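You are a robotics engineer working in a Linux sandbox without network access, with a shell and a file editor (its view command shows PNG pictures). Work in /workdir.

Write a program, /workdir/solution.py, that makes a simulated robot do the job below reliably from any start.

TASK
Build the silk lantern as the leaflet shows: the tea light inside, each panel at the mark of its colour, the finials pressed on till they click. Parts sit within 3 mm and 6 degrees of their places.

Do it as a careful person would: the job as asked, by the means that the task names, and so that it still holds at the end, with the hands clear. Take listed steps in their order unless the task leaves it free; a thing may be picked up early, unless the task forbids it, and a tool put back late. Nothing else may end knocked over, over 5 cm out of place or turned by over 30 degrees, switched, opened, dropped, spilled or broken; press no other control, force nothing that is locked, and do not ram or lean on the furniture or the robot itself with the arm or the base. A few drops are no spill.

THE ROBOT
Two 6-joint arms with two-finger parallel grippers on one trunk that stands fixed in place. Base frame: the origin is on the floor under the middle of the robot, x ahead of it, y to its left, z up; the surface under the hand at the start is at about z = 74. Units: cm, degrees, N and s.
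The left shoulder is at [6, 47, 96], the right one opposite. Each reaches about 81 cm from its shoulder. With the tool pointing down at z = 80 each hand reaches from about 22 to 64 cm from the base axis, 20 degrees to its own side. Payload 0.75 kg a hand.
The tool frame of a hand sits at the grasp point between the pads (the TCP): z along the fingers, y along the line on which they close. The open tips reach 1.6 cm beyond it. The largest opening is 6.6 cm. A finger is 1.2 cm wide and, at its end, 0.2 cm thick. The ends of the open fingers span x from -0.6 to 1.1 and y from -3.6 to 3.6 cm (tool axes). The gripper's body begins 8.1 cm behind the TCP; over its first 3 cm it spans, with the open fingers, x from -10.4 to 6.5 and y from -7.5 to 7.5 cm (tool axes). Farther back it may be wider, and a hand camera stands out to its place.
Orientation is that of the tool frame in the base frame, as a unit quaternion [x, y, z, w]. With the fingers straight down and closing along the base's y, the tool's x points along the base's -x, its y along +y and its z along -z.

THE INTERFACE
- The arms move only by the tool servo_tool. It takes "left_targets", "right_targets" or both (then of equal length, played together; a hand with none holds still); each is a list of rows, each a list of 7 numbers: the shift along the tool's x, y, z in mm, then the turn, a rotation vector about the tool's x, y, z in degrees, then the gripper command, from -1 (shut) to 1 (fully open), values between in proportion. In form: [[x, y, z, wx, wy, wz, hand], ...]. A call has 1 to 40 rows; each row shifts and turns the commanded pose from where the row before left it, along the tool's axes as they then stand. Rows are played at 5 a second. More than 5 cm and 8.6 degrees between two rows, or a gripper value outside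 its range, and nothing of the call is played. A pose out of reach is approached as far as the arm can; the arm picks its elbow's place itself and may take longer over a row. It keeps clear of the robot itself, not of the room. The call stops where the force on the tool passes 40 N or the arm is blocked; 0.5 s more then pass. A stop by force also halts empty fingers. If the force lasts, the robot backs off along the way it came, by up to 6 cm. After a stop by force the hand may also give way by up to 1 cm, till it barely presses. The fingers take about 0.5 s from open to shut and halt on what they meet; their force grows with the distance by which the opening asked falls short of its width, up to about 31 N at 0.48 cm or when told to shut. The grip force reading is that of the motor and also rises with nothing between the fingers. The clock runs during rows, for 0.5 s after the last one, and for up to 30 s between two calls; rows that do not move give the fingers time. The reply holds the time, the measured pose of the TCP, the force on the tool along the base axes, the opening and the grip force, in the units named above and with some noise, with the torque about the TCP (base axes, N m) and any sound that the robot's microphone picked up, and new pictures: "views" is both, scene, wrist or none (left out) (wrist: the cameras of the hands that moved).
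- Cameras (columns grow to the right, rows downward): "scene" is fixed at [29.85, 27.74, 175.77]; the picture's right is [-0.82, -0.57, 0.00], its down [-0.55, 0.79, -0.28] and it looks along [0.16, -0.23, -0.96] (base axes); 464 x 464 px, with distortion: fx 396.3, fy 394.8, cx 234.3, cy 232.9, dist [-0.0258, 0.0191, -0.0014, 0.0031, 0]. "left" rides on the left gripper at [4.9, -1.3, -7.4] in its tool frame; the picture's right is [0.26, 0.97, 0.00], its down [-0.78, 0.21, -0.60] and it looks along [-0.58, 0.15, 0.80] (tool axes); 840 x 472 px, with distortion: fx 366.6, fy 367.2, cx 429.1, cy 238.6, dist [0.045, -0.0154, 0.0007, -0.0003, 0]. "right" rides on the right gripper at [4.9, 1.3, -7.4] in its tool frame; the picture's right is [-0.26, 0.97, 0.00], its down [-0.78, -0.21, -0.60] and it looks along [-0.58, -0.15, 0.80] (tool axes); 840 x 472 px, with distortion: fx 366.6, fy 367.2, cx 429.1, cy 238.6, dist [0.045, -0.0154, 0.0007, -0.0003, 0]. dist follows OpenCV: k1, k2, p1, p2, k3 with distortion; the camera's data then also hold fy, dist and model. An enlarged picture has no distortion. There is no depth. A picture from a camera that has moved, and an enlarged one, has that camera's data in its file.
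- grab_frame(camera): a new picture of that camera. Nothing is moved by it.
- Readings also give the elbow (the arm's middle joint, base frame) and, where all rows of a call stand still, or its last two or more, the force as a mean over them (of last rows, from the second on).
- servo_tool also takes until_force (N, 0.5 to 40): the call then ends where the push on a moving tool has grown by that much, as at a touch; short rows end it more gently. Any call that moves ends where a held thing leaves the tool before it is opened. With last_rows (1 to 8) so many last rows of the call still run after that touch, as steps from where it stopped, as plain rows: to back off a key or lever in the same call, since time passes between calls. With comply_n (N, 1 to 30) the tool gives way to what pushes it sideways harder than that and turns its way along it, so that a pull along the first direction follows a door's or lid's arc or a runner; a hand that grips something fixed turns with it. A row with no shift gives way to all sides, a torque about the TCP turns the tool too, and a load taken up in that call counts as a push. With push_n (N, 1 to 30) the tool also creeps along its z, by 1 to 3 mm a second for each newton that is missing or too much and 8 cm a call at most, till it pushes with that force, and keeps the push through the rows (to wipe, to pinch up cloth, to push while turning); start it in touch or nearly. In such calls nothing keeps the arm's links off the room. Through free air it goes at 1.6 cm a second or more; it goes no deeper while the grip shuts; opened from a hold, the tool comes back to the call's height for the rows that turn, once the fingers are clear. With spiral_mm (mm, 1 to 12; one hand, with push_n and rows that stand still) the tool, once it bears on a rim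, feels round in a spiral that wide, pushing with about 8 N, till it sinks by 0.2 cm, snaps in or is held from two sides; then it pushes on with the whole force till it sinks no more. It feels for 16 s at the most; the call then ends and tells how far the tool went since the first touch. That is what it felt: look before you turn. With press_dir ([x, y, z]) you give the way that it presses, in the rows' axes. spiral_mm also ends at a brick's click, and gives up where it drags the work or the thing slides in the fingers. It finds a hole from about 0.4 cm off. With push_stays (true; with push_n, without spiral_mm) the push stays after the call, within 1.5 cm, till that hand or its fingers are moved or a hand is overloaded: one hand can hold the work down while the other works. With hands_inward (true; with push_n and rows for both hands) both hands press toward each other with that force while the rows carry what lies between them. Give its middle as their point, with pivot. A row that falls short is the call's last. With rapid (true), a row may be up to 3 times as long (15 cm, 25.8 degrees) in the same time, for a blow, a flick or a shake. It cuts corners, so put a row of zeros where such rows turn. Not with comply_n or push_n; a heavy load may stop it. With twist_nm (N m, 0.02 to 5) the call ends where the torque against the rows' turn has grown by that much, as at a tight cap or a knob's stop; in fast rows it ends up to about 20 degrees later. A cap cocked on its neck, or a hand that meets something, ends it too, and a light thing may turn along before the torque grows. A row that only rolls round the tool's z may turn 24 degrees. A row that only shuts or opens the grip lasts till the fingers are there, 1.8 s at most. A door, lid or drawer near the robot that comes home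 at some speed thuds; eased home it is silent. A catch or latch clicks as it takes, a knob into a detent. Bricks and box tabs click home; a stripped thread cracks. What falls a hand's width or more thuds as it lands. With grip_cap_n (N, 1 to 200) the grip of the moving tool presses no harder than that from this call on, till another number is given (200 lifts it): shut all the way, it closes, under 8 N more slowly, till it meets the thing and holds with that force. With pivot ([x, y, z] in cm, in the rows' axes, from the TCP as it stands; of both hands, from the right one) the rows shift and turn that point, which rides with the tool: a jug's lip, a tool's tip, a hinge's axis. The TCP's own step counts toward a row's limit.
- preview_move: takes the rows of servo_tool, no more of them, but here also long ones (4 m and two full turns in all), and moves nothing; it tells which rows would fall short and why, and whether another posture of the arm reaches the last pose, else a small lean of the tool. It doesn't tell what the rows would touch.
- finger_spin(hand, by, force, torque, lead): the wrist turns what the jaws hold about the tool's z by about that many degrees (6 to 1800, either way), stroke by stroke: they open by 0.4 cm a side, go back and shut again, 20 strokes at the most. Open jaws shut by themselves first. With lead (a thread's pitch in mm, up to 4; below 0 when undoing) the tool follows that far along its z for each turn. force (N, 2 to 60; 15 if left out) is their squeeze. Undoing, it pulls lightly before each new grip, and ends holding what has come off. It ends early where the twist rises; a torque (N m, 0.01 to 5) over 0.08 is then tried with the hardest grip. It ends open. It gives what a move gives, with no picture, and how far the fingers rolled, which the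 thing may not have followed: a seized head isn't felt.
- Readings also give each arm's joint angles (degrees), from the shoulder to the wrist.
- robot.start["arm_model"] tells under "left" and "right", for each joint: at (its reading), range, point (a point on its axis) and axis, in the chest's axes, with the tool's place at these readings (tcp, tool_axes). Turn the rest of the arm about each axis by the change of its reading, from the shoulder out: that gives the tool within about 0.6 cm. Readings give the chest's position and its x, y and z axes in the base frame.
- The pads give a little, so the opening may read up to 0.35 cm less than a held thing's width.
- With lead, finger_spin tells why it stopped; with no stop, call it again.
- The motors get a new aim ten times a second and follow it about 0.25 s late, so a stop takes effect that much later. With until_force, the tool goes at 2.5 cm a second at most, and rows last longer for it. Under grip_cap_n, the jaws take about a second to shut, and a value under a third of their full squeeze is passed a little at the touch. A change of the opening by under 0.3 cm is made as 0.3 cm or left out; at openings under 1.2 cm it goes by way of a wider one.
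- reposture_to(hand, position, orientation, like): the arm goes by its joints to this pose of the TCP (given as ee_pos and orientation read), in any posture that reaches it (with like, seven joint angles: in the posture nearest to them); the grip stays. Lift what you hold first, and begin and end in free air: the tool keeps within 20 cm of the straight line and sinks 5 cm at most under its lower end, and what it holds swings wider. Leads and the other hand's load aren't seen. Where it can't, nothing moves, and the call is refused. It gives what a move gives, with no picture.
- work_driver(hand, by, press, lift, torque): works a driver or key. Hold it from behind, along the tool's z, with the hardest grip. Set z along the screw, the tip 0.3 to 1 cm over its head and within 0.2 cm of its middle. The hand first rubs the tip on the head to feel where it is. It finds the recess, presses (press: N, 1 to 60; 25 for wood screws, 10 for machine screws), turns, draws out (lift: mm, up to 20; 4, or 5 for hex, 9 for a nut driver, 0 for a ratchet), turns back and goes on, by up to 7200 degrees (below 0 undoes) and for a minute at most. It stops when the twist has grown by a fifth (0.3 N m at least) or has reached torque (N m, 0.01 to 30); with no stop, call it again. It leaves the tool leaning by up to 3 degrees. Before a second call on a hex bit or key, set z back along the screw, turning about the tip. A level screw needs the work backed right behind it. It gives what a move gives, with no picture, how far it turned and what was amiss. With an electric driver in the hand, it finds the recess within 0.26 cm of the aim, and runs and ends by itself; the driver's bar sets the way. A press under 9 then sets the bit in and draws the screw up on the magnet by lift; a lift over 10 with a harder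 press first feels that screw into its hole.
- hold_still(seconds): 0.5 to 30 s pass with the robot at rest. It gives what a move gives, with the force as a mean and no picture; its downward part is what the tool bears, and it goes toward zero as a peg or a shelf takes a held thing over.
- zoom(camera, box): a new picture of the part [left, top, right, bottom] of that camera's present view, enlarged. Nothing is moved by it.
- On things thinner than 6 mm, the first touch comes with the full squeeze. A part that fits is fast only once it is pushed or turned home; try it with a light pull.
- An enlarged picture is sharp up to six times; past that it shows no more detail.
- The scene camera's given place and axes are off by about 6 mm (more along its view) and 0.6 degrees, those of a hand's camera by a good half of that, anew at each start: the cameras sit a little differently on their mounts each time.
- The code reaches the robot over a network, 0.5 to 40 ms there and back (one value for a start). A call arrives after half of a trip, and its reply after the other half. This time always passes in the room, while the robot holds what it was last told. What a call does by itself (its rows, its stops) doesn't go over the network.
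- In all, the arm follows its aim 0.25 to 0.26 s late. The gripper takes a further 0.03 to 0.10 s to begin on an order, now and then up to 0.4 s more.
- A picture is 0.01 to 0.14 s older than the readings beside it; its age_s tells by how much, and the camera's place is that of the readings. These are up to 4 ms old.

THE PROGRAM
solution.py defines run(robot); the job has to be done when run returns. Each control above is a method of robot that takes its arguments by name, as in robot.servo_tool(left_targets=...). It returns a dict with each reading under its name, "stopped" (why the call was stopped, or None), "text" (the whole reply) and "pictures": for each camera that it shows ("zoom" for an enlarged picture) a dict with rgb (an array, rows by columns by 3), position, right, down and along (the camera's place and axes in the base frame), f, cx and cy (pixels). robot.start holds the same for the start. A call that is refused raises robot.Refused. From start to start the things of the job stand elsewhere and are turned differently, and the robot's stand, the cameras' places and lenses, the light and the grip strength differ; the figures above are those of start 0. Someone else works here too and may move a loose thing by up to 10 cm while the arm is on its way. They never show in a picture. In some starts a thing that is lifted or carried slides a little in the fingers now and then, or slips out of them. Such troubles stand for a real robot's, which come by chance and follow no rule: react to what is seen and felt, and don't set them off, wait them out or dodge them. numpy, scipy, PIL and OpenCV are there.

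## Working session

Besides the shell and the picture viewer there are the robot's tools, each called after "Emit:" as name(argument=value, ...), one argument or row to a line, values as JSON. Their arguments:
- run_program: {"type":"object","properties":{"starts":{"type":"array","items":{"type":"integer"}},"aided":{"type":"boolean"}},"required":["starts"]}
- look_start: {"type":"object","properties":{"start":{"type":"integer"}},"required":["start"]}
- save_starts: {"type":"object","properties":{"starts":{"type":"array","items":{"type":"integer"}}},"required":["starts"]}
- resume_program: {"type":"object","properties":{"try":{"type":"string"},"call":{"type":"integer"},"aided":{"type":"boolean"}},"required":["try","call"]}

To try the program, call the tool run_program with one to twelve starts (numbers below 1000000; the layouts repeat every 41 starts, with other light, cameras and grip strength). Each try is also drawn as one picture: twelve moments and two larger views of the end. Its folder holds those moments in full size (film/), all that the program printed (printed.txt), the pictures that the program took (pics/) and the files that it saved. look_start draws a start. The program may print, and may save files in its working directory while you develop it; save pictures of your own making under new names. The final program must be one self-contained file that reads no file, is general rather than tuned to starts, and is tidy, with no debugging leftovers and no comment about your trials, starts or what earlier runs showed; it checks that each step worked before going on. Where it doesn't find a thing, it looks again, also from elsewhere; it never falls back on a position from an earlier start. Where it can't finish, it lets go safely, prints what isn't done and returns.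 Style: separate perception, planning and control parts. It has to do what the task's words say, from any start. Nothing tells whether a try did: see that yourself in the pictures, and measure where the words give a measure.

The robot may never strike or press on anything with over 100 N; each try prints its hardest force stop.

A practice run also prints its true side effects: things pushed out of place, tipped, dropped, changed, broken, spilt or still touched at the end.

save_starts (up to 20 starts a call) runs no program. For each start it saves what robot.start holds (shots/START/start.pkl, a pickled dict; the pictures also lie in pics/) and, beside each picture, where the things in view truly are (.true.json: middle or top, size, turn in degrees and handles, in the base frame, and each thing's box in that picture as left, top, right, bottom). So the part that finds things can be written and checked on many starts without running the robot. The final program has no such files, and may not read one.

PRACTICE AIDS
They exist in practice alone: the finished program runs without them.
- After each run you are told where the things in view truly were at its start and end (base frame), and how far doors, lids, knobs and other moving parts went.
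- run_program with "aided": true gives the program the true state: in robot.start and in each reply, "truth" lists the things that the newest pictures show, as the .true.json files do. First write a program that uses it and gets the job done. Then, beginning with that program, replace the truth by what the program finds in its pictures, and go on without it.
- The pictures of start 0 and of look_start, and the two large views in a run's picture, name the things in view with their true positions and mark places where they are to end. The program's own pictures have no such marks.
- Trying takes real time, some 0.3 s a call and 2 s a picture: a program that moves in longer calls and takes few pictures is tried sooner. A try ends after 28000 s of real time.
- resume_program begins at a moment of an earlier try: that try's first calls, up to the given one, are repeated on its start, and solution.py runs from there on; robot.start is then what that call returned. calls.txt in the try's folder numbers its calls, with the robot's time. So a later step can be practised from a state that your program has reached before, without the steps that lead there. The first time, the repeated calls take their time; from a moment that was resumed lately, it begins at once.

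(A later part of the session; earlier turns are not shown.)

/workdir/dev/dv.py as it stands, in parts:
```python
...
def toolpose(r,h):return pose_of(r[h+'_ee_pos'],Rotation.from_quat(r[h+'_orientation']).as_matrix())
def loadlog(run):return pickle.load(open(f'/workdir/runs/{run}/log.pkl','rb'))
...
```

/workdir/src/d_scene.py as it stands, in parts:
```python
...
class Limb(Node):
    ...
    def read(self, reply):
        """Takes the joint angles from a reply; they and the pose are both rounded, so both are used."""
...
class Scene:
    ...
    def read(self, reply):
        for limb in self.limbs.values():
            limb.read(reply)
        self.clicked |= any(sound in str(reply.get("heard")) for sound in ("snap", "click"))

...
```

```bash
cd /workdir && cat src/a_geometry.py src/b_shapes.py
```

```text
"""Builds the silk lantern: tea light, four posts, four panels, top frame, four finials.

The parts of the program:
  geometry    poses and the kinematics of the arms
  shapes      models of the parts and of the hand
  perception  fits the models to the hand cameras' pictures; a Kalman filter holds
              the poses of all things together with the errors of the arms' readings
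  planning    grasps, resting places and paths that are in reach and clear
  control     moves the arms and makes up for the friction of their joints
  task        the steps of the leaflet, each one checked before the next

Lengths are in cm and angles in radians. A pose is a 4 x 4 matrix.
"""
import itertools
from collections import namedtuple
from contextlib import contextmanager, suppress

import cv2
import numpy as np
from scipy.ndimage import gaussian_filter1d
from scipy.optimize import lsq_linear
from scipy.spatial.transform import Rotation

# =============================================================================
# Geometry
# =============================================================================

DEG = np.pi / 180
EX, EY, EZ = np.eye(3)
norm = np.linalg.norm


def turn(rotvec):
    return cv2.Rodrigues(np.asarray(rotvec, float))[0]


def rotvec(rotation):
    return Rotation.from_matrix(rotation).as_rotvec()


def pose_of(position=(0, 0, 0), rotation=None):
    pose = np.eye(4)
    pose[:3, 3] = position
    if rotation is not None:
        pose[:3, :3] = rotation
    return pose


def spin(axis, angle):
    return pose_of(rotation=turn(axis * angle))


def flat_pose(x, y, z, yaw):
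    return pose_of((x, y, z), turn(EZ * yaw))


def inverse(pose):
    rotation = pose[:3, :3].T
    return pose_of(-rotation @ pose[:3, 3], rotation)


def carry(pose, points):
    return np.asarray(points) @ pose[:3, :3].T + pose[:3, 3]


def shifted(pose, shift):
    return pose_of(pose[:3, 3] + shift, pose[:3, :3])


def nudged(pose, step):
    """The pose shifted by step[:3] and turned by step[3:] about its own origin."""
    return pose_of(pose[:3, 3] + step[:3], turn(step[3:]) @ pose[:3, :3])


def step_between(start, end):
    return np.r_[end[:3, 3] - start[:3, 3], rotvec(end[:3, :3] @ start[:3, :3].T)]


def lever(offset):
    """Maps a step at one point of a body to the step at the point `offset` further on."""
    x, y, z = offset
    matrix = np.eye(6)
    matrix[:3, 3:] = [[0, z, -y], [-z, 0, x], [y, -x, 0]]
    return matrix


def both_axes(rotation):
    return np.kron(np.eye(2), rotation)


def yaw_of(pose):
    return np.arctan2(pose[1, 0], pose[0, 0])


def tilt_of(pose):
    return np.arccos(np.clip(pose[2, 2], -1, 1))


def wrapped(angle, period=2 * np.pi):
    return (angle + period / 2) % period - period / 2


def between(start, end, part):
    return nudged(start, part * step_between(start, end))


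class Kinematics:
    """One arm: waist, shoulder, elbow, forearm roll, wrist pitch and wrist roll."""

    AXES = np.array([EZ, EY, EY, EZ, EY, EZ])
    LINKS = np.array([[0, 0, 0], [6, 0, 30], [0, 0, 30], [0, 0, 0], [0, 0, 20], [0, 0, 0.]])
    LOW = np.array([-170, -95, 26, -170, 14, -165]) * DEG
    HIGH = np.array([170, 68.5, 150, 170, 120, 165]) * DEG
    SPAN = 60.1

    def __init__(self, name):
        self.side = 1 if name == "left" else -1
        self.shoulder = np.array([6, 47 * self.side, 96.])
        self.signs = np.array([-self.side, 1, 1, -self.side, 1, -self.side])

    def from_readings(self, degrees):
        return np.delete(degrees, 2) * self.signs * DEG

    def to_readings(self, joints):
        return np.insert(joints * self.signs / DEG, 2, 0)

    def chain(self, joints):
        """The tool's pose and its Jacobian."""
        rotation, point, axes, points = np.eye(3), self.shoulder, [], []
        for angle, axis, link in zip(joints, self.AXES, self.LINKS):
            axes.append(rotation @ axis)
            points.append(point)
            rotation = rotation @ turn(axis * angle)
            point = point + rotation @ link
        jacobian = np.c_[np.cross(axes, point - np.array(points)), axes].T
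        return pose_of(point, rotation), jacobian

    def tool(self, joints):
        return self.chain(joints)[0]

    def wrist(self, poses):
        """Where the wrist is, seen from the shoulder."""
        return poses[..., :3, 3] - self.LINKS[4, 2] * poses[..., :3, 2] - self.shoulder

    def solve(self, poses):
        """The joint angles for one or many tool poses; NaN where one is too far away."""
        upper, fore = norm(self.LINKS[1]), norm(self.LINKS[2])
        kink = np.arctan2(self.LINKS[1, 0], self.LINKS[1, 2])
        x, y, z = np.moveaxis(self.wrist(poses), -1, 0)
        cosine = (x * x + y * y + z * z - upper ** 2 - fore ** 2) / (2 * upper * fore)
        waist, bend = np.arctan2(y, x), np.arccos(np.where(np.abs(cosine) <= 1, cosine, np.nan))
        lean = np.arctan2(np.hypot(x, y), z) - np.arctan2(fore * np.sin(bend), upper + fore * cosine)
        cw, sw, cp, sp = np.cos(waist), np.sin(waist), np.cos(lean + bend), np.sin(lean + bend)
        forearm = np.stack([cw * cp, sw * cp, -sp, -sw, cw, 0 * sw, cw * sp, sw * sp, cp], axis=-1)
        m = forearm.reshape(*waist.shape, 3, 3) @ poses[..., :3, :3]
        return np.stack([waist, lean - kink, bend + kink, np.arctan2(m[..., 1, 2], m[..., 0, 2]),
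                         np.arccos(np.clip(m[..., 2, 2], -1, 1)),
                         np.arctan2(m[..., 2, 1], -m[..., 2, 0])], axis=-1)

    def margin(self, joints):
        """How far the joints are inside their working range; negative outside it."""
        return np.nan_to_num(np.minimum(joints - self.LOW, self.HIGH - joints).min(axis=-1), nan=-1.)


# =============================================================================
# Shapes
# =============================================================================

TABLE = 74.0
PLATE_TOP, RECESS, SEAT, ROD_TOP, ROD_SPOT = 1.8, 1.2, 1.4, 12.65, 5.0
POST_HEIGHT, PANEL_HEIGHT, PANEL_HALF = 9.5, 9.0, 4.25
FRAME_THICK, BOARD_THICK, FINIAL_HEIGHT = 0.8, 0.8, 2.1
# The board in which the panels stand: its box, and how far its last panel is from its middle.
RACK, RACK_END = np.array([(0, 0, BOARD_THICK / 2), (14, 7.5, BOARD_THICK / 2)]), 10.9
COLOURS = ("yellow", "red", "black", "blue")

# Directions in log RGB in which a material stands out from what is around it.
BRIGHT = np.ones(3) / 3
STANDS_OUT = {"gold": np.array([.5, .3, -.8]), "yellow": np.array([.3, .5, -.8]),
              "red": np.array([.8, -.6, -.2]), "blue": np.array([-.7, -.1, .8]),
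              "black": -BRIGHT}
ANY = np.zeros(3)


def square(half, x=0., y=0., half_y=None):
    return np.array([[1, -1], [1, 1], [-1, 1], [-1, -1]]) * [half, half_y or half] + [x, y]


class Shape:
    """A thing's edges, coloured spots and solid boxes, in its own frame.

    Each edge sample knows the two faces that meet there, which tell from where it is seen,
    and may know on which side of it the colour is stronger in the direction of its key.
    """

    SPACING = 0.2
    FIELDS = ("point", "tangent", "face1", "face2", "side", "key", "crease", "length", "line")

    def __init__(self, turns=1, flips=False, height=0.):
        self.rows, self.boxes, self.spots = [], [], []
        self.round, self.height = turns > 4, height
        upends = [np.eye(4), pose_of(EZ * height, turn(EX * np.pi))][:1 + flips]
        self.symmetries = np.array([upend @ spin(EZ, 2 * np.pi * k / turns)
                                    for upend in upends for k in range(turns)])

    def edge(self, start, end, face1, face2, key=ANY, side=None, crease=True, line=None):
        start, end = np.array(start, float), np.array(end, float)
        length = norm(end - start)
        count = int(np.ceil(length / self.SPACING))
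        side = -(face1 + face2) if side is None else side
        line = len(self.rows) if line is None else line
        for part in (np.arange(count) + .5) / count:
            self.rows.append((start + part * (end - start), (end - start) / length, face1, face2,
                              side, key, crease, length / count, line))

    def prism(self, outline, bottom, top, frame=np.eye(4), key=ANY, crease=True, foot=True):
        """Edges of an upright prism; its outline runs anticlockwise, a hole's clockwise."""
        corners, up = carry(frame, np.c_[outline, np.zeros(len(outline))]), frame[:3, 2]
        walls = np.cross(np.roll(corners, -1, axis=0) - corners, up)
        walls /= norm(walls, axis=1, keepdims=True)
        for i, (a, b) in enumerate(zip(corners, np.roll(corners, -1, axis=0))):
            self.edge(a + top * up, b + top * up, up, walls[i], key, crease=crease)
            if foot:
                self.edge(a + bottom * up, b + bottom * up, -up, walls[i], key, crease=crease)
            if np.cross(walls[i - 1], walls[i]) @ up > 0:
                self.edge(a + bottom * up, a + top * up, walls[i - 1], walls[i], key,
                          crease=crease)

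    def decal(self, corners, face, key):
        """A flat outline, anticlockwise about its face, with the key stronger inside."""
        for a, b in zip(corners, np.roll(corners, -1, axis=0)):
            self.edge(a, b, face, face, key, side=np.cross(face, b - a))

    def ring(self, centre, radius, face, key=ANY):
        angles = np.linspace(0, 2 * np.pi, 12 + int(20 * radius), endpoint=False)
        across = turn(EX * np.pi) if face[2] < 0 else np.eye(3)
        corners = centre + radius * 1.005 * np.c_[np.cos(angles), np.sin(angles), 0 * angles] @ across
        first = len(self.rows)
        for i, (a, b) in enumerate(zip(corners, np.roll(corners, -1, axis=0))):
            self.edge(a, b, face, face, key, np.cross(face, b - a), line=first + 4 * i // len(angles))

    def lathe(self, profile, x=0., y=0., key=ANY, creases=(), sides=48):
        """A turned body; the profile lists (radius, height) from the bottom up."""
        profile, first = np.array(profile, float), len(self.rows)
        slopes = np.diff(profile, axis=0)
        slopes /= norm(slopes, axis=1, keepdims=True)

        def at(i, angle):
            return [x + profile[i, 0] * np.cos(angle), y + profile[i, 0] * np.sin(angle), profile[i, 1]]

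        def face(i, angle):
            return np.array([slopes[i, 1] * np.cos(angle), slopes[i, 1] * np.sin(angle), -slopes[i, 0]])

        half = np.pi / sides
        for angle in np.arange(sides) * 2 * half:
            for i in range(len(slopes)):
                if slopes[i, 1] > 0:
                    self.edge(at(i, angle), at(i + 1, angle), face(i, angle - half),
                              face(i, angle + half), key, crease=False)
                if i:
                    self.edge(at(i, angle), at(i, angle + 2 * half), face(i - 1, angle + half),
                              face(i, angle + half), key, crease=i in creases,
                              line=first + 4 * i + int(angle / np.pi * 2))

    def box(self, centre, half, frame=np.eye(4)):
        self.boxes.append((carry(frame, centre), np.abs(frame[:3, :3] @ half)))

    def paint(self, material, points, face=ANY):
        self.spots += [(point, face, material) for point in np.array(points, float)]

    def finish(self):
        for name, column in zip(self.FIELDS, zip(*self.rows)):
            setattr(self, name, np.array(column))
        if self.spots:
            self.spot, self.facing, self.material = map(np.array, zip(*self.spots))
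        self.boxes = np.array(self.boxes).reshape(-1, 2, 3)
        low, high = self.point.min(axis=0), self.point.max(axis=0)
        self.middle, self.radius = (low + high) / 2, norm(high - low) / 2
        return self


QUARTERS = [spin(EZ, k * np.pi / 2) for k in range(4)]

# Where the parts belong, in the frame of the base.
SEATS = {"light": [pose_of(EZ * RECESS)],
         "post": [quarter @ pose_of((ROD_SPOT, ROD_SPOT, SEAT)) for quarter in QUARTERS],
         "panel": [quarter @ flat_pose(ROD_SPOT, 0, PLATE_TOP, np.pi / 2) for quarter in QUARTERS],
         "frame": [pose_of(EZ * (SEAT + POST_HEIGHT))],
         "finial": [quarter @ pose_of((ROD_SPOT, ROD_SPOT, SEAT + POST_HEIGHT + FRAME_THICK))
                    for quarter in QUARTERS]}


def at_height(outline, z):
    return np.c_[outline, np.full(len(outline), z)]


def base_shape():
    shape = Shape(4)
    shape.prism(square(7.4), 0, PLATE_TOP)
    shape.box((0, 0, PLATE_TOP / 2), (7.4, 7.4, PLATE_TOP / 2))
    for quarter in QUARTERS:
        mark = PLATE_TOP + .03
        shape.decal(carry(quarter, at_height(square(.85, 6.45, 0, 2.15), mark)), EZ, BRIGHT)
        shape.decal(carry(quarter, at_height(square(.7, 6.45, 0, 2.0), mark)), EZ, -BRIGHT)
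        shape.decal(carry(quarter, at_height(square(1.18, ROD_SPOT, ROD_SPOT), PLATE_TOP)), EZ, ANY)
        x, y, _ = carry(quarter, (ROD_SPOT, ROD_SPOT, 0))
        shape.lathe([(.3, PLATE_TOP), (.3, ROD_TOP - .1), (.2, ROD_TOP), (0, ROD_TOP)], x, y,
                    creases=(2,), sides=20)
        shape.box((x, y, ROD_TOP / 2), (.26, .26, ROD_TOP / 2))
        shape.paint("brown", carry(quarter, at_height(
            [(3, 0), (2.5, 2.5), (6.7, 3), (6.7, -3), (6.8, 6.8), (0.8, 0.8)], PLATE_TOP)))
        shape.paint("not brown", carry(quarter, [(6.45, 0, mark), (6.45, 1.2, mark), (6.45, -1.2, mark)]))
    return shape.finish()


def post_shape():
    shape, half, groove, core = Shape(4, True, POST_HEIGHT), 1.1, .21, .7
    side = at_height([(half, -half), (half, -groove), (core, -groove), (core, groove), (half, groove)], 0)
    outline = np.vstack([carry(quarter, side) for quarter in QUARTERS])[:, :2]
    shape.prism(outline, 0, POST_HEIGHT)
    shape.box((0, 0, POST_HEIGHT / 2), (core, core, POST_HEIGHT / 2))
    for z, face in ((POST_HEIGHT, EZ), (0, -EZ)):
        shape.ring(EZ * z, .37, face, -BRIGHT)
        shape.paint("shade", [(0, 0, z)] * 2, face)
        shape.paint("wood", at_height(square(.7), z), face)
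    for quarter in QUARTERS:
        wing, face = (half - groove) / 2, quarter[:3, 0]
        shape.box((half - wing, half - wing, POST_HEIGHT / 2), (wing, wing, POST_HEIGHT / 2), quarter)
        for z in (2, 5, 8):
            shape.paint("wood", carry(quarter, [(half, .65, z), (half, -.65, z)]), face)
            shape.paint("shade", carry(quarter, [(half - .1, 0, z)]), face)
    return shape.finish()


def panel_shape(colour):
    shape, middle, border = Shape(2, False, PANEL_HEIGHT), PANEL_HEIGHT / 2, .8
    upright = spin(EX, np.pi / 2)
    shape.prism(square(PANEL_HALF, 0, middle, middle), -.15, .15, upright, STANDS_OUT[colour], False)
    for frame in (upright, spin(EZ, np.pi) @ upright):
        window = at_height(square(PANEL_HALF - border, 0, middle, middle - border), .15)
        shape.decal(carry(frame, window), frame[:3, 2], -STANDS_OUT[colour])
    shape.box((0, 0, middle), (PANEL_HALF, .15, middle))
    rim, top = PANEL_HALF - border / 2, PANEL_HEIGHT - border / 2
    shape.paint(colour, [(x, 0, top) for x in np.linspace(-rim, rim, 7)])
    shape.paint(colour, [(x, 0, z) for x in (-rim, rim) for z in (3, 5, 7)])
    shape.paint("not " + colour, [(x, y, PANEL_HEIGHT + .5) for x in (-2, 2) for y in (-1, 1)])
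    return shape.finish()


def frame_shape():
    shape = Shape(4, False, FRAME_THICK)
    shape.prism(square(6.6), 0, FRAME_THICK)
    shape.prism(square(3.6)[::-1], 0, FRAME_THICK)
    for quarter in QUARTERS:
        shape.ring(carry(quarter, (ROD_SPOT, ROD_SPOT, FRAME_THICK)), .38, EZ)
        shape.box((5.1, 0, FRAME_THICK / 2), (1.5, 6.6, FRAME_THICK / 2), quarter)
        shape.paint("brown", carry(quarter, at_height(
            [(4.2, 0), (6, 0), (4.2, 3), (6, 3), (4.2, -3), (6, -3), (6, 6)], FRAME_THICK)))
        shape.paint("not brown", carry(quarter, at_height([(2.2, 0), (2, 2)], FRAME_THICK)))
    return shape.finish()


def finial_shape():
    shape = Shape(24, False, FINIAL_HEIGHT)
    shape.lathe([(0, 0), (.89, 0), (.89, 1.4), (.75, 1.8), (.4, FINIAL_HEIGHT), (0, FINIAL_HEIGHT)],
                key=STANDS_OUT["gold"], creases=(1, 4))
    shape.ring(EZ * 0, .35, -EZ, -BRIGHT)
    shape.box((0, 0, 1.0), (.7, .7, 1.0))
    shape.paint("gold", [(0, 0, .5), (0, 0, 1), (0, 0, 1.6), *at_height(square(.4), 1)])
    return shape.finish()


def light_shape():
    shape = Shape(24, False, 1.9)
    shape.lathe([(0, 0), (1.9, 0), (1.9, 1.9), (0, 1.9)], creases=(1, 2))
    shape.box((0, 0, .95), (1.4, 1.4, .95))
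    shape.box((0, 0, 2.8), (.3, .3, 1.0))
    shape.paint("flame", [(0, 0, 2.7), (0, 0, 3.1)])
    shape.paint("white", [*at_height(square(.9), 1.9), *at_height(square(1.1), .8)])
    return shape.finish()


class Gripper:
    """The hand in its tool frame."""

    TIP, PAD_MIDDLE, OPEN = 1.65, .3, 6.6
    # A finger from its tip to its knuckle: z, the least and the greatest x, its thickness.
    FINGER = np.array([(TIP, -.2, .8, .2), (-4.1, -2.25, 2.0, 2.6)])
    KNUCKLE = np.array([(-4.1, -2.25, 2.0, 2.6), (-4.7, -2.5, 2.8, 2.6), (-5.3, -2.7, 3.05, 2.6),
                        (-6.2, -3.0, 2.8, 2.6)])
    # The edges of a finger that its camera sees, and the side on which the finger lies.
    EDGES = (((.789, .195, TIP), (1.646, 1.93, -2.5), -EX), ((-.15, 0, TIP), (.75, 0, TIP), -EZ),
             ((-.19, -.015, TIP), (-1.663, .389, -2.5), EY))
    # Centres and half sizes of the rail, the camera, the bracket opposite it and the wrist.
    BODY = np.array([((0, 0, -8.9), (2.0, 7.5, 1.4)), ((4.9, 0, -8.4), (1.7, 2.8, 1.6)),
                     ((-6.5, 0, -11.8), (3.9, 3.2, 2.3)), ((0, 0, -15), (4, 4, 5))])

    @staticmethod
    def corners(sections, gap, side):
        return np.array([(x, side * (gap / 2 + y), z) for z, low, high, thick in sections
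                         for x in (low, high) for y in (0, thick)])

    @classmethod
    def shape(cls, gap):
        shape = Shape()
        for mirror in ((1, 1, 1), (1, -1, 1)):
            for start, end, into in cls.EDGES:
                shape.edge((start + EY * gap / 2) * mirror, (end + EY * gap / 2) * mirror,
                           EX - EZ, EX - EZ, -BRIGHT, side=into * mirror)
        return shape.finish()

    @classmethod
    def boxes(cls, gap):
        return np.concatenate([cls.BODY, [((.3, side * (gap / 2 + half), z), (2 * half, half, 2.3))
                                          for side in (1, -1) for z, half in ((-.7, .8), (-5.3, 1.4))]])

    @classmethod
    def balls(cls, gap):
        """Balls (x, y, z, radius) that line the hand, with the room to be left around it."""
        sections = np.vstack([cls.FINGER, cls.KNUCKLE[1:]])[::-1]
        balls = []
        for z in np.arange(cls.TIP, -7, -.55):
            low, high, thick = (np.interp(z, sections[:, 0], sections[:, k]) for k in (1, 2, 3))
            room = min(.03 + .1 * (cls.TIP - z), .45)
            balls += [(x, side * (gap / 2 + y), z, room) for side in (1, -1) for y in (0, thick)
                      for x in np.linspace(low, high, 2 + int((high - low) / .8))]
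        return np.vstack([balls] + [box_balls(centre, half - .5, 1.3, .9) for centre, half in cls.BODY])


def box_balls(centre, half, spacing, radius):
    """Balls on the surface of a box."""
    axes = [np.linspace(-1, 1, 2 + int(2 * size / spacing)) for size in half]
    grid = np.stack(np.meshgrid(*axes), axis=-1).reshape(-1, 3)
    points = centre + half * grid[np.abs(grid).max(axis=1) == 1]
    return np.c_[points, np.full(len(points), radius)]
```

```bash
cd /workdir && grep -E "RESULT|PRESSED|TROUBLE|PLAN|entered|lowered|slid|STOP|search|DRAW|TEXT" runs/030_start5081/notes.txt | cut -c1-190 | head -50
```

```text
27 t60.9 search 0 ['blue panel', 'finial', 'finial'] [[ 62.  35.  79.] [ 57. -28.  75.] [ 66. -29.  75.] [ 57. -29.  75.]]
39 t110.0 search 1 [] []
39 t110.0 slide left [40.47  9.52] 72.35 19.49
55 t158.4 slid [-0.28  0.6   0.   -0.    0.    0.1 ]
55 t158.4 slide left [38.99  8.46] 84.81 17.66
71 t188.9 slid [ 0.15  0.17 -0.   -0.    0.    0.01]
81 t214.9 PLAN tea light [43.77 38.67 75.71] left tilt -0.0 [0.3 0.  2.5] 0 0.04
115 t273.6 entered [-0.3 -0.4 -4.9 -0.2  0.1  0.2] [ 0.92 -0.58  2.48]
119 t277.6 lowered [-0.4 -0.5  0.1 -0.1  0.2  0.3] [-1.3   3.04 10.99]
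123 t282.3 RESULT False tea light [0.52 0.15 0.06] []
123 t282.3 PLAN post [ 55.23 -12.44  79.38] right tilt 15.0 [0.48 0.   8.85] None 4.84
146 t332.3 PLAN post [33.45 -8.06 78.75] left tilt 15.0 [0.48 0.   8.85] 0 0.73
174 t393.4 entered [ 0.6  0.1 -8.3  0.5  0.1 -0.1] [ 1.1  -0.91  2.22]
185 t407.1 lowered [ 0.2 -0.3 -0.5 -0.   0.   0.1] [-0.49  1.93 11.15]
190 t413.4 RESULT False post [ 0.18 -0.26  0.43] []
190 t413.4 PLAN post [ 61.85 -13.1   79.57] right tilt 38.0 [0.7  0.   8.61] 0 5.11
233 t478.4 entered [-0.3 -0.1 -7.1  0.8  0.1 -0.7] [ 6.65 13.8   0.21]
244 t493.5 lowered [ 0.5  0.2 -0.1 -0.3 -0.  -0.3] [ 0.03 -0.66  9.  ]
249 t499.4 RESULT False post [ 0.75 -0.04  0.26] []
249 t499.4 PLAN post [56.1  -6.28 79.6 ] right tilt 30.0 [0.63 0.   8.7 ] 0 3.42
308 t576.8 entered [-0.4 -1.5 -9.6 -0.3 -0.1  0.1] [ 6.52  7.92 -0.7 ]
319 t592.0 lowered [-0.6  0.1 -0.1 -0.3  0.4 -0. ] [-0.62 -2.27 11.56]
324 t597.8 RESULT False post [ 0.23 -0.09  0.39] []
324 t597.8 PLAN post [62.53 -6.92 79.58] right tilt 46.0 [0.75 0.   8.51] 0 7.86
415 t734.6 TEXT the right tool went since the first touch: [0.06, -0.36, -8.4]
418 t737.0 entered [ -0.2  -0.5 -88.6   0.1   0.2  -3.1] [0.69 1.26 2.46]
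419 t739.5 TEXT right hand out of reach, approached as far as the arm can: row 4 (row 4: the arm would meet the robot's body; short by 0.4 cm and 1.0 degrees)
420 t740.3 STOPPED stopped (right hand): the arm was blocked (hand on the robot's body); the commanded pose is now the measured one
426 t746.5 lowered [-0.   0.2 12.3  0.1  0.3 -1.8] [-1.31  0.37  7.46]
434 t755.8 lowered [-0.1  0.1 12.3  0.1  0.3 -1.7] [-1.32 -0.53  7.08]
442 t765.2 lowered [-0.1  0.1 12.3  0.1  0.4 -1.6] [-0.98 -1.08  6.93]
485 t831.3 entered [-0.6 -0.6 -8.1 -0.9  0.5  2.4] [-1.34  0.95  5.38]
494 t843.9 lowered [  1.9  10.7 113.5   2.   -0.9  -1. ] [-0.73 -0.82  1.88]
503 t857.8 lowered [  0.1   6.1 133.8   3.1  -0.6   2.6] [0.16 2.83 1.71]
512 t870.6 lowered [  1.1   2.  134.5   0.6  -0.6   1.9] [-0.24 -0.69  1.9 ]
562 t937.6 entered [-0.4  0.  -8.8  2.  -0.3 -0.7] [1.11 1.59 2.52]
571 t949.4 lowered [ 0.3 -0.3 83.7  0.3 -0.4 -0. ] [0.   1.28 1.95]
580 t961.4 lowered [ 0.5  0.1 60.9  0.7 -0.  -1.6] [-0.56 -0.17  1.87]
589 t973.7 lowered [ 0.5  0.4 44.5  1.  -0.7 -2.3] [0.02 2.39 4.26]
613 t1002.5 entered [ -0.4  -1.  -10.4  -0.5  -0.2   0. ] [ 0.43 -0.22  1.86]
622 t1014.1 lowered [ 0.4  0.1 83.1  2.  -1.3  0.6] [-1.23  1.69  5.3 ]
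631 t1025.6 lowered [ 0.4  0.1 58.9  0.9  0.2 -4.1] [-1.59 -0.66  2.69]
638 t1035.6 lowered [ 0.2 -0.  55.   0.8 -0.4 -3.8] [0.38 0.87 5.55]
643 t1046.4 TROUBLE the base is not where it was
650 t1067.8 search 0 ['base'] [[35.  7. 80.] [41. -1. 80.]]
656 t1079.5 search 1 ['base'] [[35.  7. 80.] [39. -4. 80.]]
662 t1096.6 search 2 ['base'] [[35.  7. 80.] [39. -4. 80.]]
668 t1113.1 search 3 ['base'] [[35.  7. 80.] [39. -4. 80.]]
668 t1113.1 TROUBLE the base is not to be found
675 t1135.1 search 0 ['base'] [[35.  7. 80.] [39. -4. 80.]]
```

```bash
cd /workdir && awk '$1>=324 && $1<=512' runs/030_start5081/notes.txt | grep -v " home " | cut -c1-170 | head -150
```

```text
324 t597.8   fit base m 0.88 seen 732 like 0.66 sur 0 [-0.4 -0.2  0.  -0.  -0.   0.1]
324 t597.8   fit post m 0.82 seen 940 like 0.58 sur 1 [-0.6 -0.1 -0.2 -0.2 -0.1 -0.4]
324 t597.8   fit base m 0.82 seen 2395 like 0.74 sur 2 [ 0.4  0.4 -0.4  0.   0.  -0.1]
324 t597.8   fit post m 0.81 seen 768 like 0.52 sur 6 [ 0.5  0.  -0.3 -0.3 -0.3  0.3]
324 t597.8 RESULT False post [ 0.23 -0.09  0.39] []
324 t597.8 CHECKPOINT 
324 t597.8 PLAN post [62.53 -6.92 79.58] right tilt 46.0 [0.75 0.   8.51] 0 7.86
330 t626.0   fit post m 0.73 seen 1209 like 0.73 sur 3 [ 1.6 -1.8  0.2 -0.2  0.  -0.2]
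330 t626.0 drift [ 0.07 -0.05  0.02] [-0.  -0.  -0.1]
332 t629.0   fit post m 0.77 seen 1040 like 0.76 sur 8 [ 2.1  0.8  0.2 -0.1 -0.2 -0.1]
332 t629.0 drift [ 0.13 -0.    0.02] [-0.  -0.  -0.2]
333 t630.4 reach [-1.8  1.1 -7.9] [ -8.9 -10.4   1.9]
334 t631.4 reach [-2.1  0.9 -3.8] [-8.5 -9.   1.7]
335 t632.3 reach [-2.2  0.5 -3.9] [-4.5 -4.4  1.6]
336 t633.2 reach [-0.6 -1.8 -3.3] [-0.4 -1.3  2.5]
337 t634.2 reach [ 0.5 -1.2 -0.2] [3.  3.5 2. ]
338 t635.3 gap 2.12
338 t635.3 held [ 1.4  1.3 -0.2  0.2 -0.5 -0.7]
339 t636.9 watch [40.79 12.68 90.61] [-0.61 -0.78 -0.16]
346 t662.8   fit base m 0.81 seen 2249 like 0.85 sur 4 [ 0.7 -1.7 -0.2 -0.3 -0.1  0.3]
346 t662.8   fit post m 0.93 seen 627 like 0.92 sur 3 [-0.7 -2.9  1.2 -1.2  0.   0.5]
346 t662.8   fit base m 0.74 seen 399 like 0.90 sur 2 [ 1.  -0.7  0.5 -0.  -0.3 -0.3]
346 t662.8   fit post m 0.83 seen 568 like 0.83 sur 2 [-0.6 -0.7 -0.7 -0.5  0.2  0. ]
349 t666.5   fit base m 0.81 seen 2185 like 0.82 sur 8 [-0.2  0.3 -0.  -0.   0.1  0.1]
349 t666.5   fit post m 0.95 seen 800 like 0.92 sur 1 [-0.1 -0.1  0.2  0.1  0.1  0.1]
349 t666.5   fit base m 0.75 seen 432 like 0.87 sur 2 [-0.2  0.1 -0.1 -0.1 -0.  -0.1]
349 t666.5   fit post m 0.85 seen 577 like 0.83 sur 0 [ 0.1  0.  -0.2 -0.  -0.  -0. ]
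374 t689.3 thread [-0.3 -1.3 -0.8  0.7 -0.   0.1] [1.3 9.1 0.2] -0.1
375 t690.3 thread [-0.2 -1.  -0.6  0.7 -0.1  0.2] [ 0.4  4.5 -0.9] -0.1
376 t691.2 thread [ 0.2 -0.3 -0.4  1.  -0.1  0.2] [ 0.5  4.7 -1.2] -0.1
377 t692.2 thread [ 0.1  0.5 -1.   1.2 -0.2  0.1] [1.2 7.8 0.6] -0.1
378 t693.1 thread [ 0.3  0.5 -1.3  1.3 -0.2  0.1] [0.3 6.6 2. ] -0.1
382 t697.6   fit base m 0.81 seen 2214 like 0.82 sur 0 [ 0.1 -0.1 -0.1  0.  -0.  -0. ]
382 t697.6   fit post m 0.96 seen 689 like 0.92 sur 0 [-0.3 -0.2 -0.   0.2  0.1  0.1]
382 t697.6   fit base m 0.76 seen 414 like 0.87 sur 2 [ 0.5  0.1  0.2 -0.  -0.3 -0.2]
382 t697.6   fit post m 0.86 seen 576 like 0.84 sur 1 [ 0.7  0.5 -0.2  0.3 -0.2 -0.1]
412 t724.1 thread [ 0.6 -0.1 -0.5 -0.2  0.1 -0.2] [0.4 3.  2.1] 1.0
413 t725.1 thread [ 0.6 -0.2 -1.2 -0.1  0.1 -0.4] [-1.4  0.6  2.2] 1.0
414 t726.0 thread [ 0.6 -0.3 -3.1 -0.1 -0.1 -0.3] [-1.1  4.8  5.9] 1.0
415 t734.6 TEXT the right tool went since the first touch: [0.06, -0.36, -8.4]
418 t737.0   fit base m 0.81 seen 1964 like 0.75 sur 17 [-1.5 -2.4  0.1  0.   0.1  2.2]
418 t737.0   fit post m 0.95 seen 901 like 0.94 sur 4 [-6.3  1.   0.9  1.   3.8  0.1]
418 t737.0   fit base m 0.86 seen 1287 like 0.92 sur 1 [ 0.6  0.   0.3  0.1 -0.1 -0.1]
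418 t737.0   fit post m 0.87 seen 621 like 0.83 sur 6 [-0.2 -0.3 -0.7 -0.3  0.3 -0. ]
418 t737.0 entered [ -0.2  -0.5 -88.6   0.1   0.2  -3.1] [0.69 1.26 2.46]
419 t739.5 TEXT right hand out of reach, approached as far as the arm can: row 4 (row 4: the arm would meet the robot's body; short by 0.4 cm and 1.0 degrees)
420 t740.3 STOPPED stopped (right hand): the arm was blocked (hand on the robot's body); the commanded pose is now the measured one
420 t740.3 down [ 0.5 -1.1  7.6  0.   0.3 -1.3] [-0.1 -2.7  2.7]
426 t746.5   fit base m 0.80 seen 2207 like 0.77 sur 2 [ 0.5 -0.3 -0.1 -0.  -0.1  0.4]
426 t746.5   fit post m 0.95 seen 824 like 0.92 sur 1 [ 0.3  0.3 -0.4  0.2 -0.2 -0.2]
426 t746.5   fit base m 0.85 seen 1670 like 0.93 sur 1 [-0.3 -0.2  0.1  0.   0.   0. ]
426 t746.5   fit post m 0.85 seen 521 like 0.65 sur 2 [-0.3 -0.3 -0.2 -0.2  0.3  0. ]
426 t746.5 lowered [-0.   0.2 12.3  0.1  0.3 -1.8] [-1.31  0.37  7.46]
434 t755.8   fit base m 0.80 seen 2188 like 0.77 sur 0 [ 0.   0.1 -0.  -0.  -0.  -0.1]
434 t755.8   fit post m 0.95 seen 831 like 0.93 sur 0 [-0.1  0.   0.1  0.  -0.  -0.1]
434 t755.8   fit base m 0.85 seen 1665 like 0.93 sur 0 [ 0. -0.  0.  0. -0. -0.]
434 t755.8   fit post m 0.86 seen 521 like 0.65 sur 2 [-0.1 -0.2 -0.3 -0.2  0.2  0. ]
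434 t755.8 lowered [-0.1  0.1 12.3  0.1  0.3 -1.7] [-1.32 -0.53  7.08]
442 t765.2   fit base m 0.79 seen 2197 like 0.77 sur 0 [ 0.1  0.  -0.  -0.  -0.  -0.1]
442 t765.2   fit post m 0.95 seen 830 like 0.91 sur 0 [ 0.1  0.   0.1  0.1 -0.  -0. ]
442 t765.2   fit base m 0.85 seen 1674 like 0.92 sur 0 [-0.1 -0.   0.  -0.  -0.  -0. ]
442 t765.2   fit post m 0.86 seen 525 like 0.65 sur 2 [-0.2 -0.2 -0.3 -0.2  0.2 -0. ]
442 t765.2 lowered [-0.1  0.1 12.3  0.1  0.4 -1.6] [-0.98 -1.08  6.93]
446 t776.4   fit base m 0.80 seen 2288 like 0.87 sur 1752 [-2.4  2.7 -0.  -0.   0.  -2.1]
446 t776.4   fit base m 0.74 seen 234 like 0.85 sur 2 [-0.5  0.9 -0.4  0.1  0.   0.3]
446 t776.4   fit post m 0.84 seen 619 like 0.80 sur 58 [-2.3 -0.2 -0.2 -0.1  1.8 -0.1]
480 t826.7 thread [ 0.3  0.1 -1.  -0.9 -0.4  2.2] [-0.6  1.7  2.9] 2.7
481 t827.6 thread [ 0.5  0.2 -2.  -0.8 -0.5  2.2] [0.1 1.6 2.5] 2.7
482 t828.6 thread [ 1.   0.  -3.2 -0.9 -0.5  2.2] [-2.5  1.2  5.1] 2.7
485 t831.3   fit base m 0.78 seen 2283 like 0.80 sur 0 [ 0.1  0.  -0.1 -0.   0.   0. ]
485 t831.3   fit post m 0.86 seen 943 like 0.95 sur 3 [-2.1 -0.9  1.4 -0.1  1.2  0.3]
485 t831.3   fit base m 0.73 seen 388 like 0.88 sur 1 [ 0.4 -0.6  0.3 -0.  -0.  -0. ]
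485 t831.3   fit post m 0.86 seen 645 like 0.81 sur 7 [ 0.1  0.9 -0.9  0.5 -0.   0. ]
485 t831.3 entered [-0.6 -0.6 -8.1 -0.9  0.5  2.4] [-1.34  0.95  5.38]
486 t835.5 down [ 2.2  3.4 44.5  0.8 -0.8  2.1] [-0.5 -5.4 -1.3]
494 t843.9   fit base m 0.79 seen 2249 like 0.78 sur 44 [-2.6 -2.6 -0.  -0.   0.   2.4]
494 t843.9   fit post m 0.96 seen 870 like 0.92 sur 0 [-0.5  0.4 -0.3  0.3  0.1 -0.1]
494 t843.9   fit base m 0.71 seen 330 like 0.75 sur 0 [ 0.1 -0.1  0.2  0.  -0.1 -0. ]
494 t843.9   fit post m 0.81 seen 640 like 0.82 sur 1 [ 0.6  0.3 -0.   0.2 -0.2 -0.2]
494 t843.9 lowered [  1.9  10.7 113.5   2.   -0.9  -1. ] [-0.73 -0.82  1.88]
495 t849.4 down [-2.5  6.2 48.3  1.5 -0.4  3. ] [ 0.9  9.9 -0.7]
503 t857.8   fit base m 0.76 seen 2456 like 0.83 sur 0 [-0. -0. -0. -0.  0. -0.]
503 t857.8   fit post m 0.96 seen 540 like 0.92 sur 0 [-0.   0.3  0.5  0.4 -0.3  0. ]
503 t857.8   fit base m 0.68 seen 306 like 0.72 sur 1 [-0.3 -0.1  0.3  0.1 -0.1  0. ]
503 t857.8   fit post m 0.85 seen 641 like 0.85 sur 2 [ 0.4  0.2 -0.6  0.   0.   0. ]
503 t857.8 lowered [  0.1   6.1 133.8   3.1  -0.6   2.6] [0.16 2.83 1.71]
504 t862.1 down [ 1.6  2.4 45.8  0.4 -0.4  2.7] [-1.7 -9.8 -1.5]
512 t870.6   fit base m 0.78 seen 2493 like 0.84 sur 0 [ 0.  0. -0.  0.  0. -0.]
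512 t870.6   fit post m 0.96 seen 512 like 0.92 sur 0 [ 0.  -0.1  0.   0.2 -0.1  0. ]
512 t870.6   fit base m 0.70 seen 300 like 0.88 sur 0 [ 0.3 -0.2  0.2  0.  -0.   0. ]
512 t870.6   fit post m 0.84 seen 637 like 0.78 sur 2 [ 0.4  0.1 -0.5  0.  -0.1 -0.1]
512 t870.6 lowered [  1.1   2.  134.5   0.6  -0.6   1.9] [-0.24 -0.69  1.9 ]
```

```bash
cd /workdir && cat > tmp/q1.py <<'E'
exec(open('/workdir/dev/dv.py').read())
L=loadlog('030_start5081')
for i in (414,415,416,418,419,420,421,422,423,424,425,485,486,487,488,493):
    n,kw,r=L[i];print(i,n,len(kw.get('right_targets',[])),r['t'],r['right_ee_pos'],toolpose(r,'right')[:3,2],toolpose(r,'right')[:3,0],r['right_joint angles'],r['right_elbow'],r['right_wrist_force'],r['stopped'])
print(L[419][2]['text'])
E
python tmp/q1.py; ls runs/030_start5081 | grep -v -E "^(raw|fit|state)"; ls runs/030_start5081/film; grep -l "robot's body" runs/0[23]*/notes.txt
```

```text
414 servo_tool 2 726.0 [32.79, 4.26, 95.59] [ 0.775 -0.07  -0.628] [ 0.63  -0.002  0.777] [77.9, 42.0, 0.0, 59.9, -52.4, 77.2, -88.1] [11.11, -23.11, 114.3] [-1.1, 4.8, 5.9] None
415 servo_tool 3 734.6 [32.88, 4.16, 87.34] [ 0.814 -0.068 -0.577] [0.578 0.004 0.816] [78.6, 48.3, 0.0, 66.7, -59.3, 70.8, -75.4] [11.2, -21.21, 111.52] [-2.4, 2.5, 2.4] None
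416 reposture_to 0 735.4 [32.87, 4.14, 87.11] [ 0.816 -0.067 -0.575] [0.576 0.005 0.817] [78.6, 48.5, 0.0, 66.9, -59.5, 70.6, -75.2] [11.2, -21.11, 111.42] [-0.1, 1.5, 2.6] None
418 servo_tool 1 737.0 [32.86, 4.13, 87.06] [ 0.814 -0.069 -0.577] [0.578 0.006 0.816] [78.6, 48.5, 0.0, 66.9, -59.5, 70.6, -75.2] [11.2, -21.11, 111.42] [-0.5, 2.0, 1.8] None
419 servo_tool 6 739.5 [32.94, 4.09, 85.94] [ 0.814 -0.041 -0.579] [0.58  0.03  0.814] [78.4, 48.5, 0.0, 69.2, -60.6, 67.7, -74.4] [11.29, -21.11, 111.39] [-0.8, 6.3, 5.4] None
420 reposture_to 0 740.3 [32.94, 4.09, 85.92] [ 0.814 -0.041 -0.579] [0.58  0.03  0.814] [78.4, 48.5, 0.0, 69.2, -60.6, 67.7, -74.4] [11.29, -21.11, 111.39] [-0.1, -2.7, 2.7] stopped (right hand): the arm was blocked (hand on the robot's body); the commanded pose is now the measured one
421 servo_tool 3 741.5 [32.94, 4.1, 85.93] [ 0.814 -0.038 -0.58 ] [0.581 0.031 0.814] [78.4, 48.5, 0.0, 69.1, -60.5, 67.7, -74.5] [11.29, -21.11, 111.39] [-3.4, -10.2, 2.7] None
422 servo_tool 3 742.6 [32.95, 4.11, 85.93] [ 0.814 -0.038 -0.58 ] [0.581 0.031 0.814] [78.4, 48.5, 0.0, 69.1, -60.6, 67.7, -74.5] [11.29, -21.11, 111.39] [-1.6, 1.6, 6.1] None
423 servo_tool 3 743.7 [32.94, 4.1, 85.91] [ 0.814 -0.038 -0.58 ] [0.581 0.031 0.814] [78.4, 48.5, 0.0, 69.2, -60.6, 67.7, -74.5] [11.29, -21.11, 111.39] [-2.1, 1.1, 7.2] None
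424 servo_tool 3 744.9 [32.94, 4.1, 85.91] [ 0.814 -0.039 -0.58 ] [0.581 0.029 0.814] [78.4, 48.5, 0.0, 69.2, -60.6, 67.6, -74.4] [11.29, -21.11, 111.39] [-0.8, 1.6, 9.0] None
425 servo_tool 0 745.6 [32.94, 4.1, 85.91] [ 0.814 -0.039 -0.58 ] [0.581 0.029 0.814] [78.4, 48.5, 0.0, 69.2, -60.6, 67.6, -74.4] [11.29, -21.11, 111.39] [-2.0, 1.0, 7.3] None
485 servo_tool 1 831.3 [32.39, 4.52, 95.05] [ 0.842 -0.032 -0.538] [0.539 0.054 0.841] [79.6, 41.5, 0.0, 65.5, -60.2, 74.2, -83.9] [10.4, -23.1, 114.51] [-0.2, 2.1, 2.2] None
486 servo_tool 5 835.5 [32.45, 4.62, 97.82] [ 0.854 -0.02  -0.52 ] [0.52  0.022 0.854] [79.8, 39.7, 0.0, 64.0, -60.7, 75.5, -84.6] [10.18, -23.58, 115.3] [-0.5, -5.4, -1.3] None
487 servo_tool 3 836.6 [32.36, 4.71, 97.86] [ 0.855 -0.02  -0.519] [0.519 0.014 0.855] [79.9, 39.7, 0.0, 64.0, -60.8, 75.5, -84.1] [10.18, -23.58, 115.3] [0.5, -5.2, 0.6] None
488 servo_tool 3 837.8 [32.39, 4.71, 97.73] [ 0.856 -0.016 -0.516] [0.516 0.004 0.856] [79.9, 39.7, 0.0, 64.3, -61.0, 75.2, -83.3] [10.18, -23.58, 115.3] [0.5, 3.4, 2.3] None
493 servo_tool 0 843.1 [32.37, 4.77, 95.99] [ 0.856 -0.015 -0.516] [0.516 0.006 0.856] [79.9, 40.8, 0.0, 65.7, -61.7, 73.9, -81.0] [10.2, -23.3, 114.82] [0.1, -0.3, 1.5] None
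t: 739.5
left_ee_pos: [39.07, 13.11, 90.05]
left_orientation: [-0.232, 0.719, -0.315, -0.574]
left_wrist_force: [0.2, -0.3, 0.5]
left_torque: [0.0, 0.0, -0.02]
left_finger_gap: 6.6
left_grasp_force: 0.1
left_joint angles: [22.7, 49.3, 0.0, 77.8, 70.8, 101.0, 38.5]
left_elbow: [30.61, 36.7, 110.99]
right_ee_pos: [32.94, 4.09, 85.94]
right_orientation: [0.888, 0.004, 0.458, 0.025]
right_wrist_force: [-0.8, 6.3, 5.4]
right_torque: [-0.23, 0.78, -0.38]
right_finger_gap: 2.11
right_grasp_force: 33.3
right_joint angles: [78.4, 48.5, 0.0, 69.2, -60.6, 67.7, -74.4]
right_elbow: [11.29, -21.11, 111.39]
right hand out of reach, approached as far as the arm can: row 4 (row 4: the arm would meet the robot's body; short by 0.4 cm and 1.0 degrees)
right joints allow a turn about the tool's z of: [0.0, -100.0]
chest position: [0.0, -0.01, 95.99]
chest axes: [[1.0, 0.0, 0.0], [0.0, 1.0, 0.0], [0.0, 0.0, 1.0]]
calls.txt
film
film.png
log.pkl
notes.txt
pics
printed.txt
solution.py
00_0s.png
01_41s.png
02_121s.png
03_183s.png
04_272s.png
05_396s.png
06_601s.png
07_821s.png
08_1064s.png
09_1257s.png
10_1470s.png
11_1657s.png
runs/030_start5081/notes.txt
```

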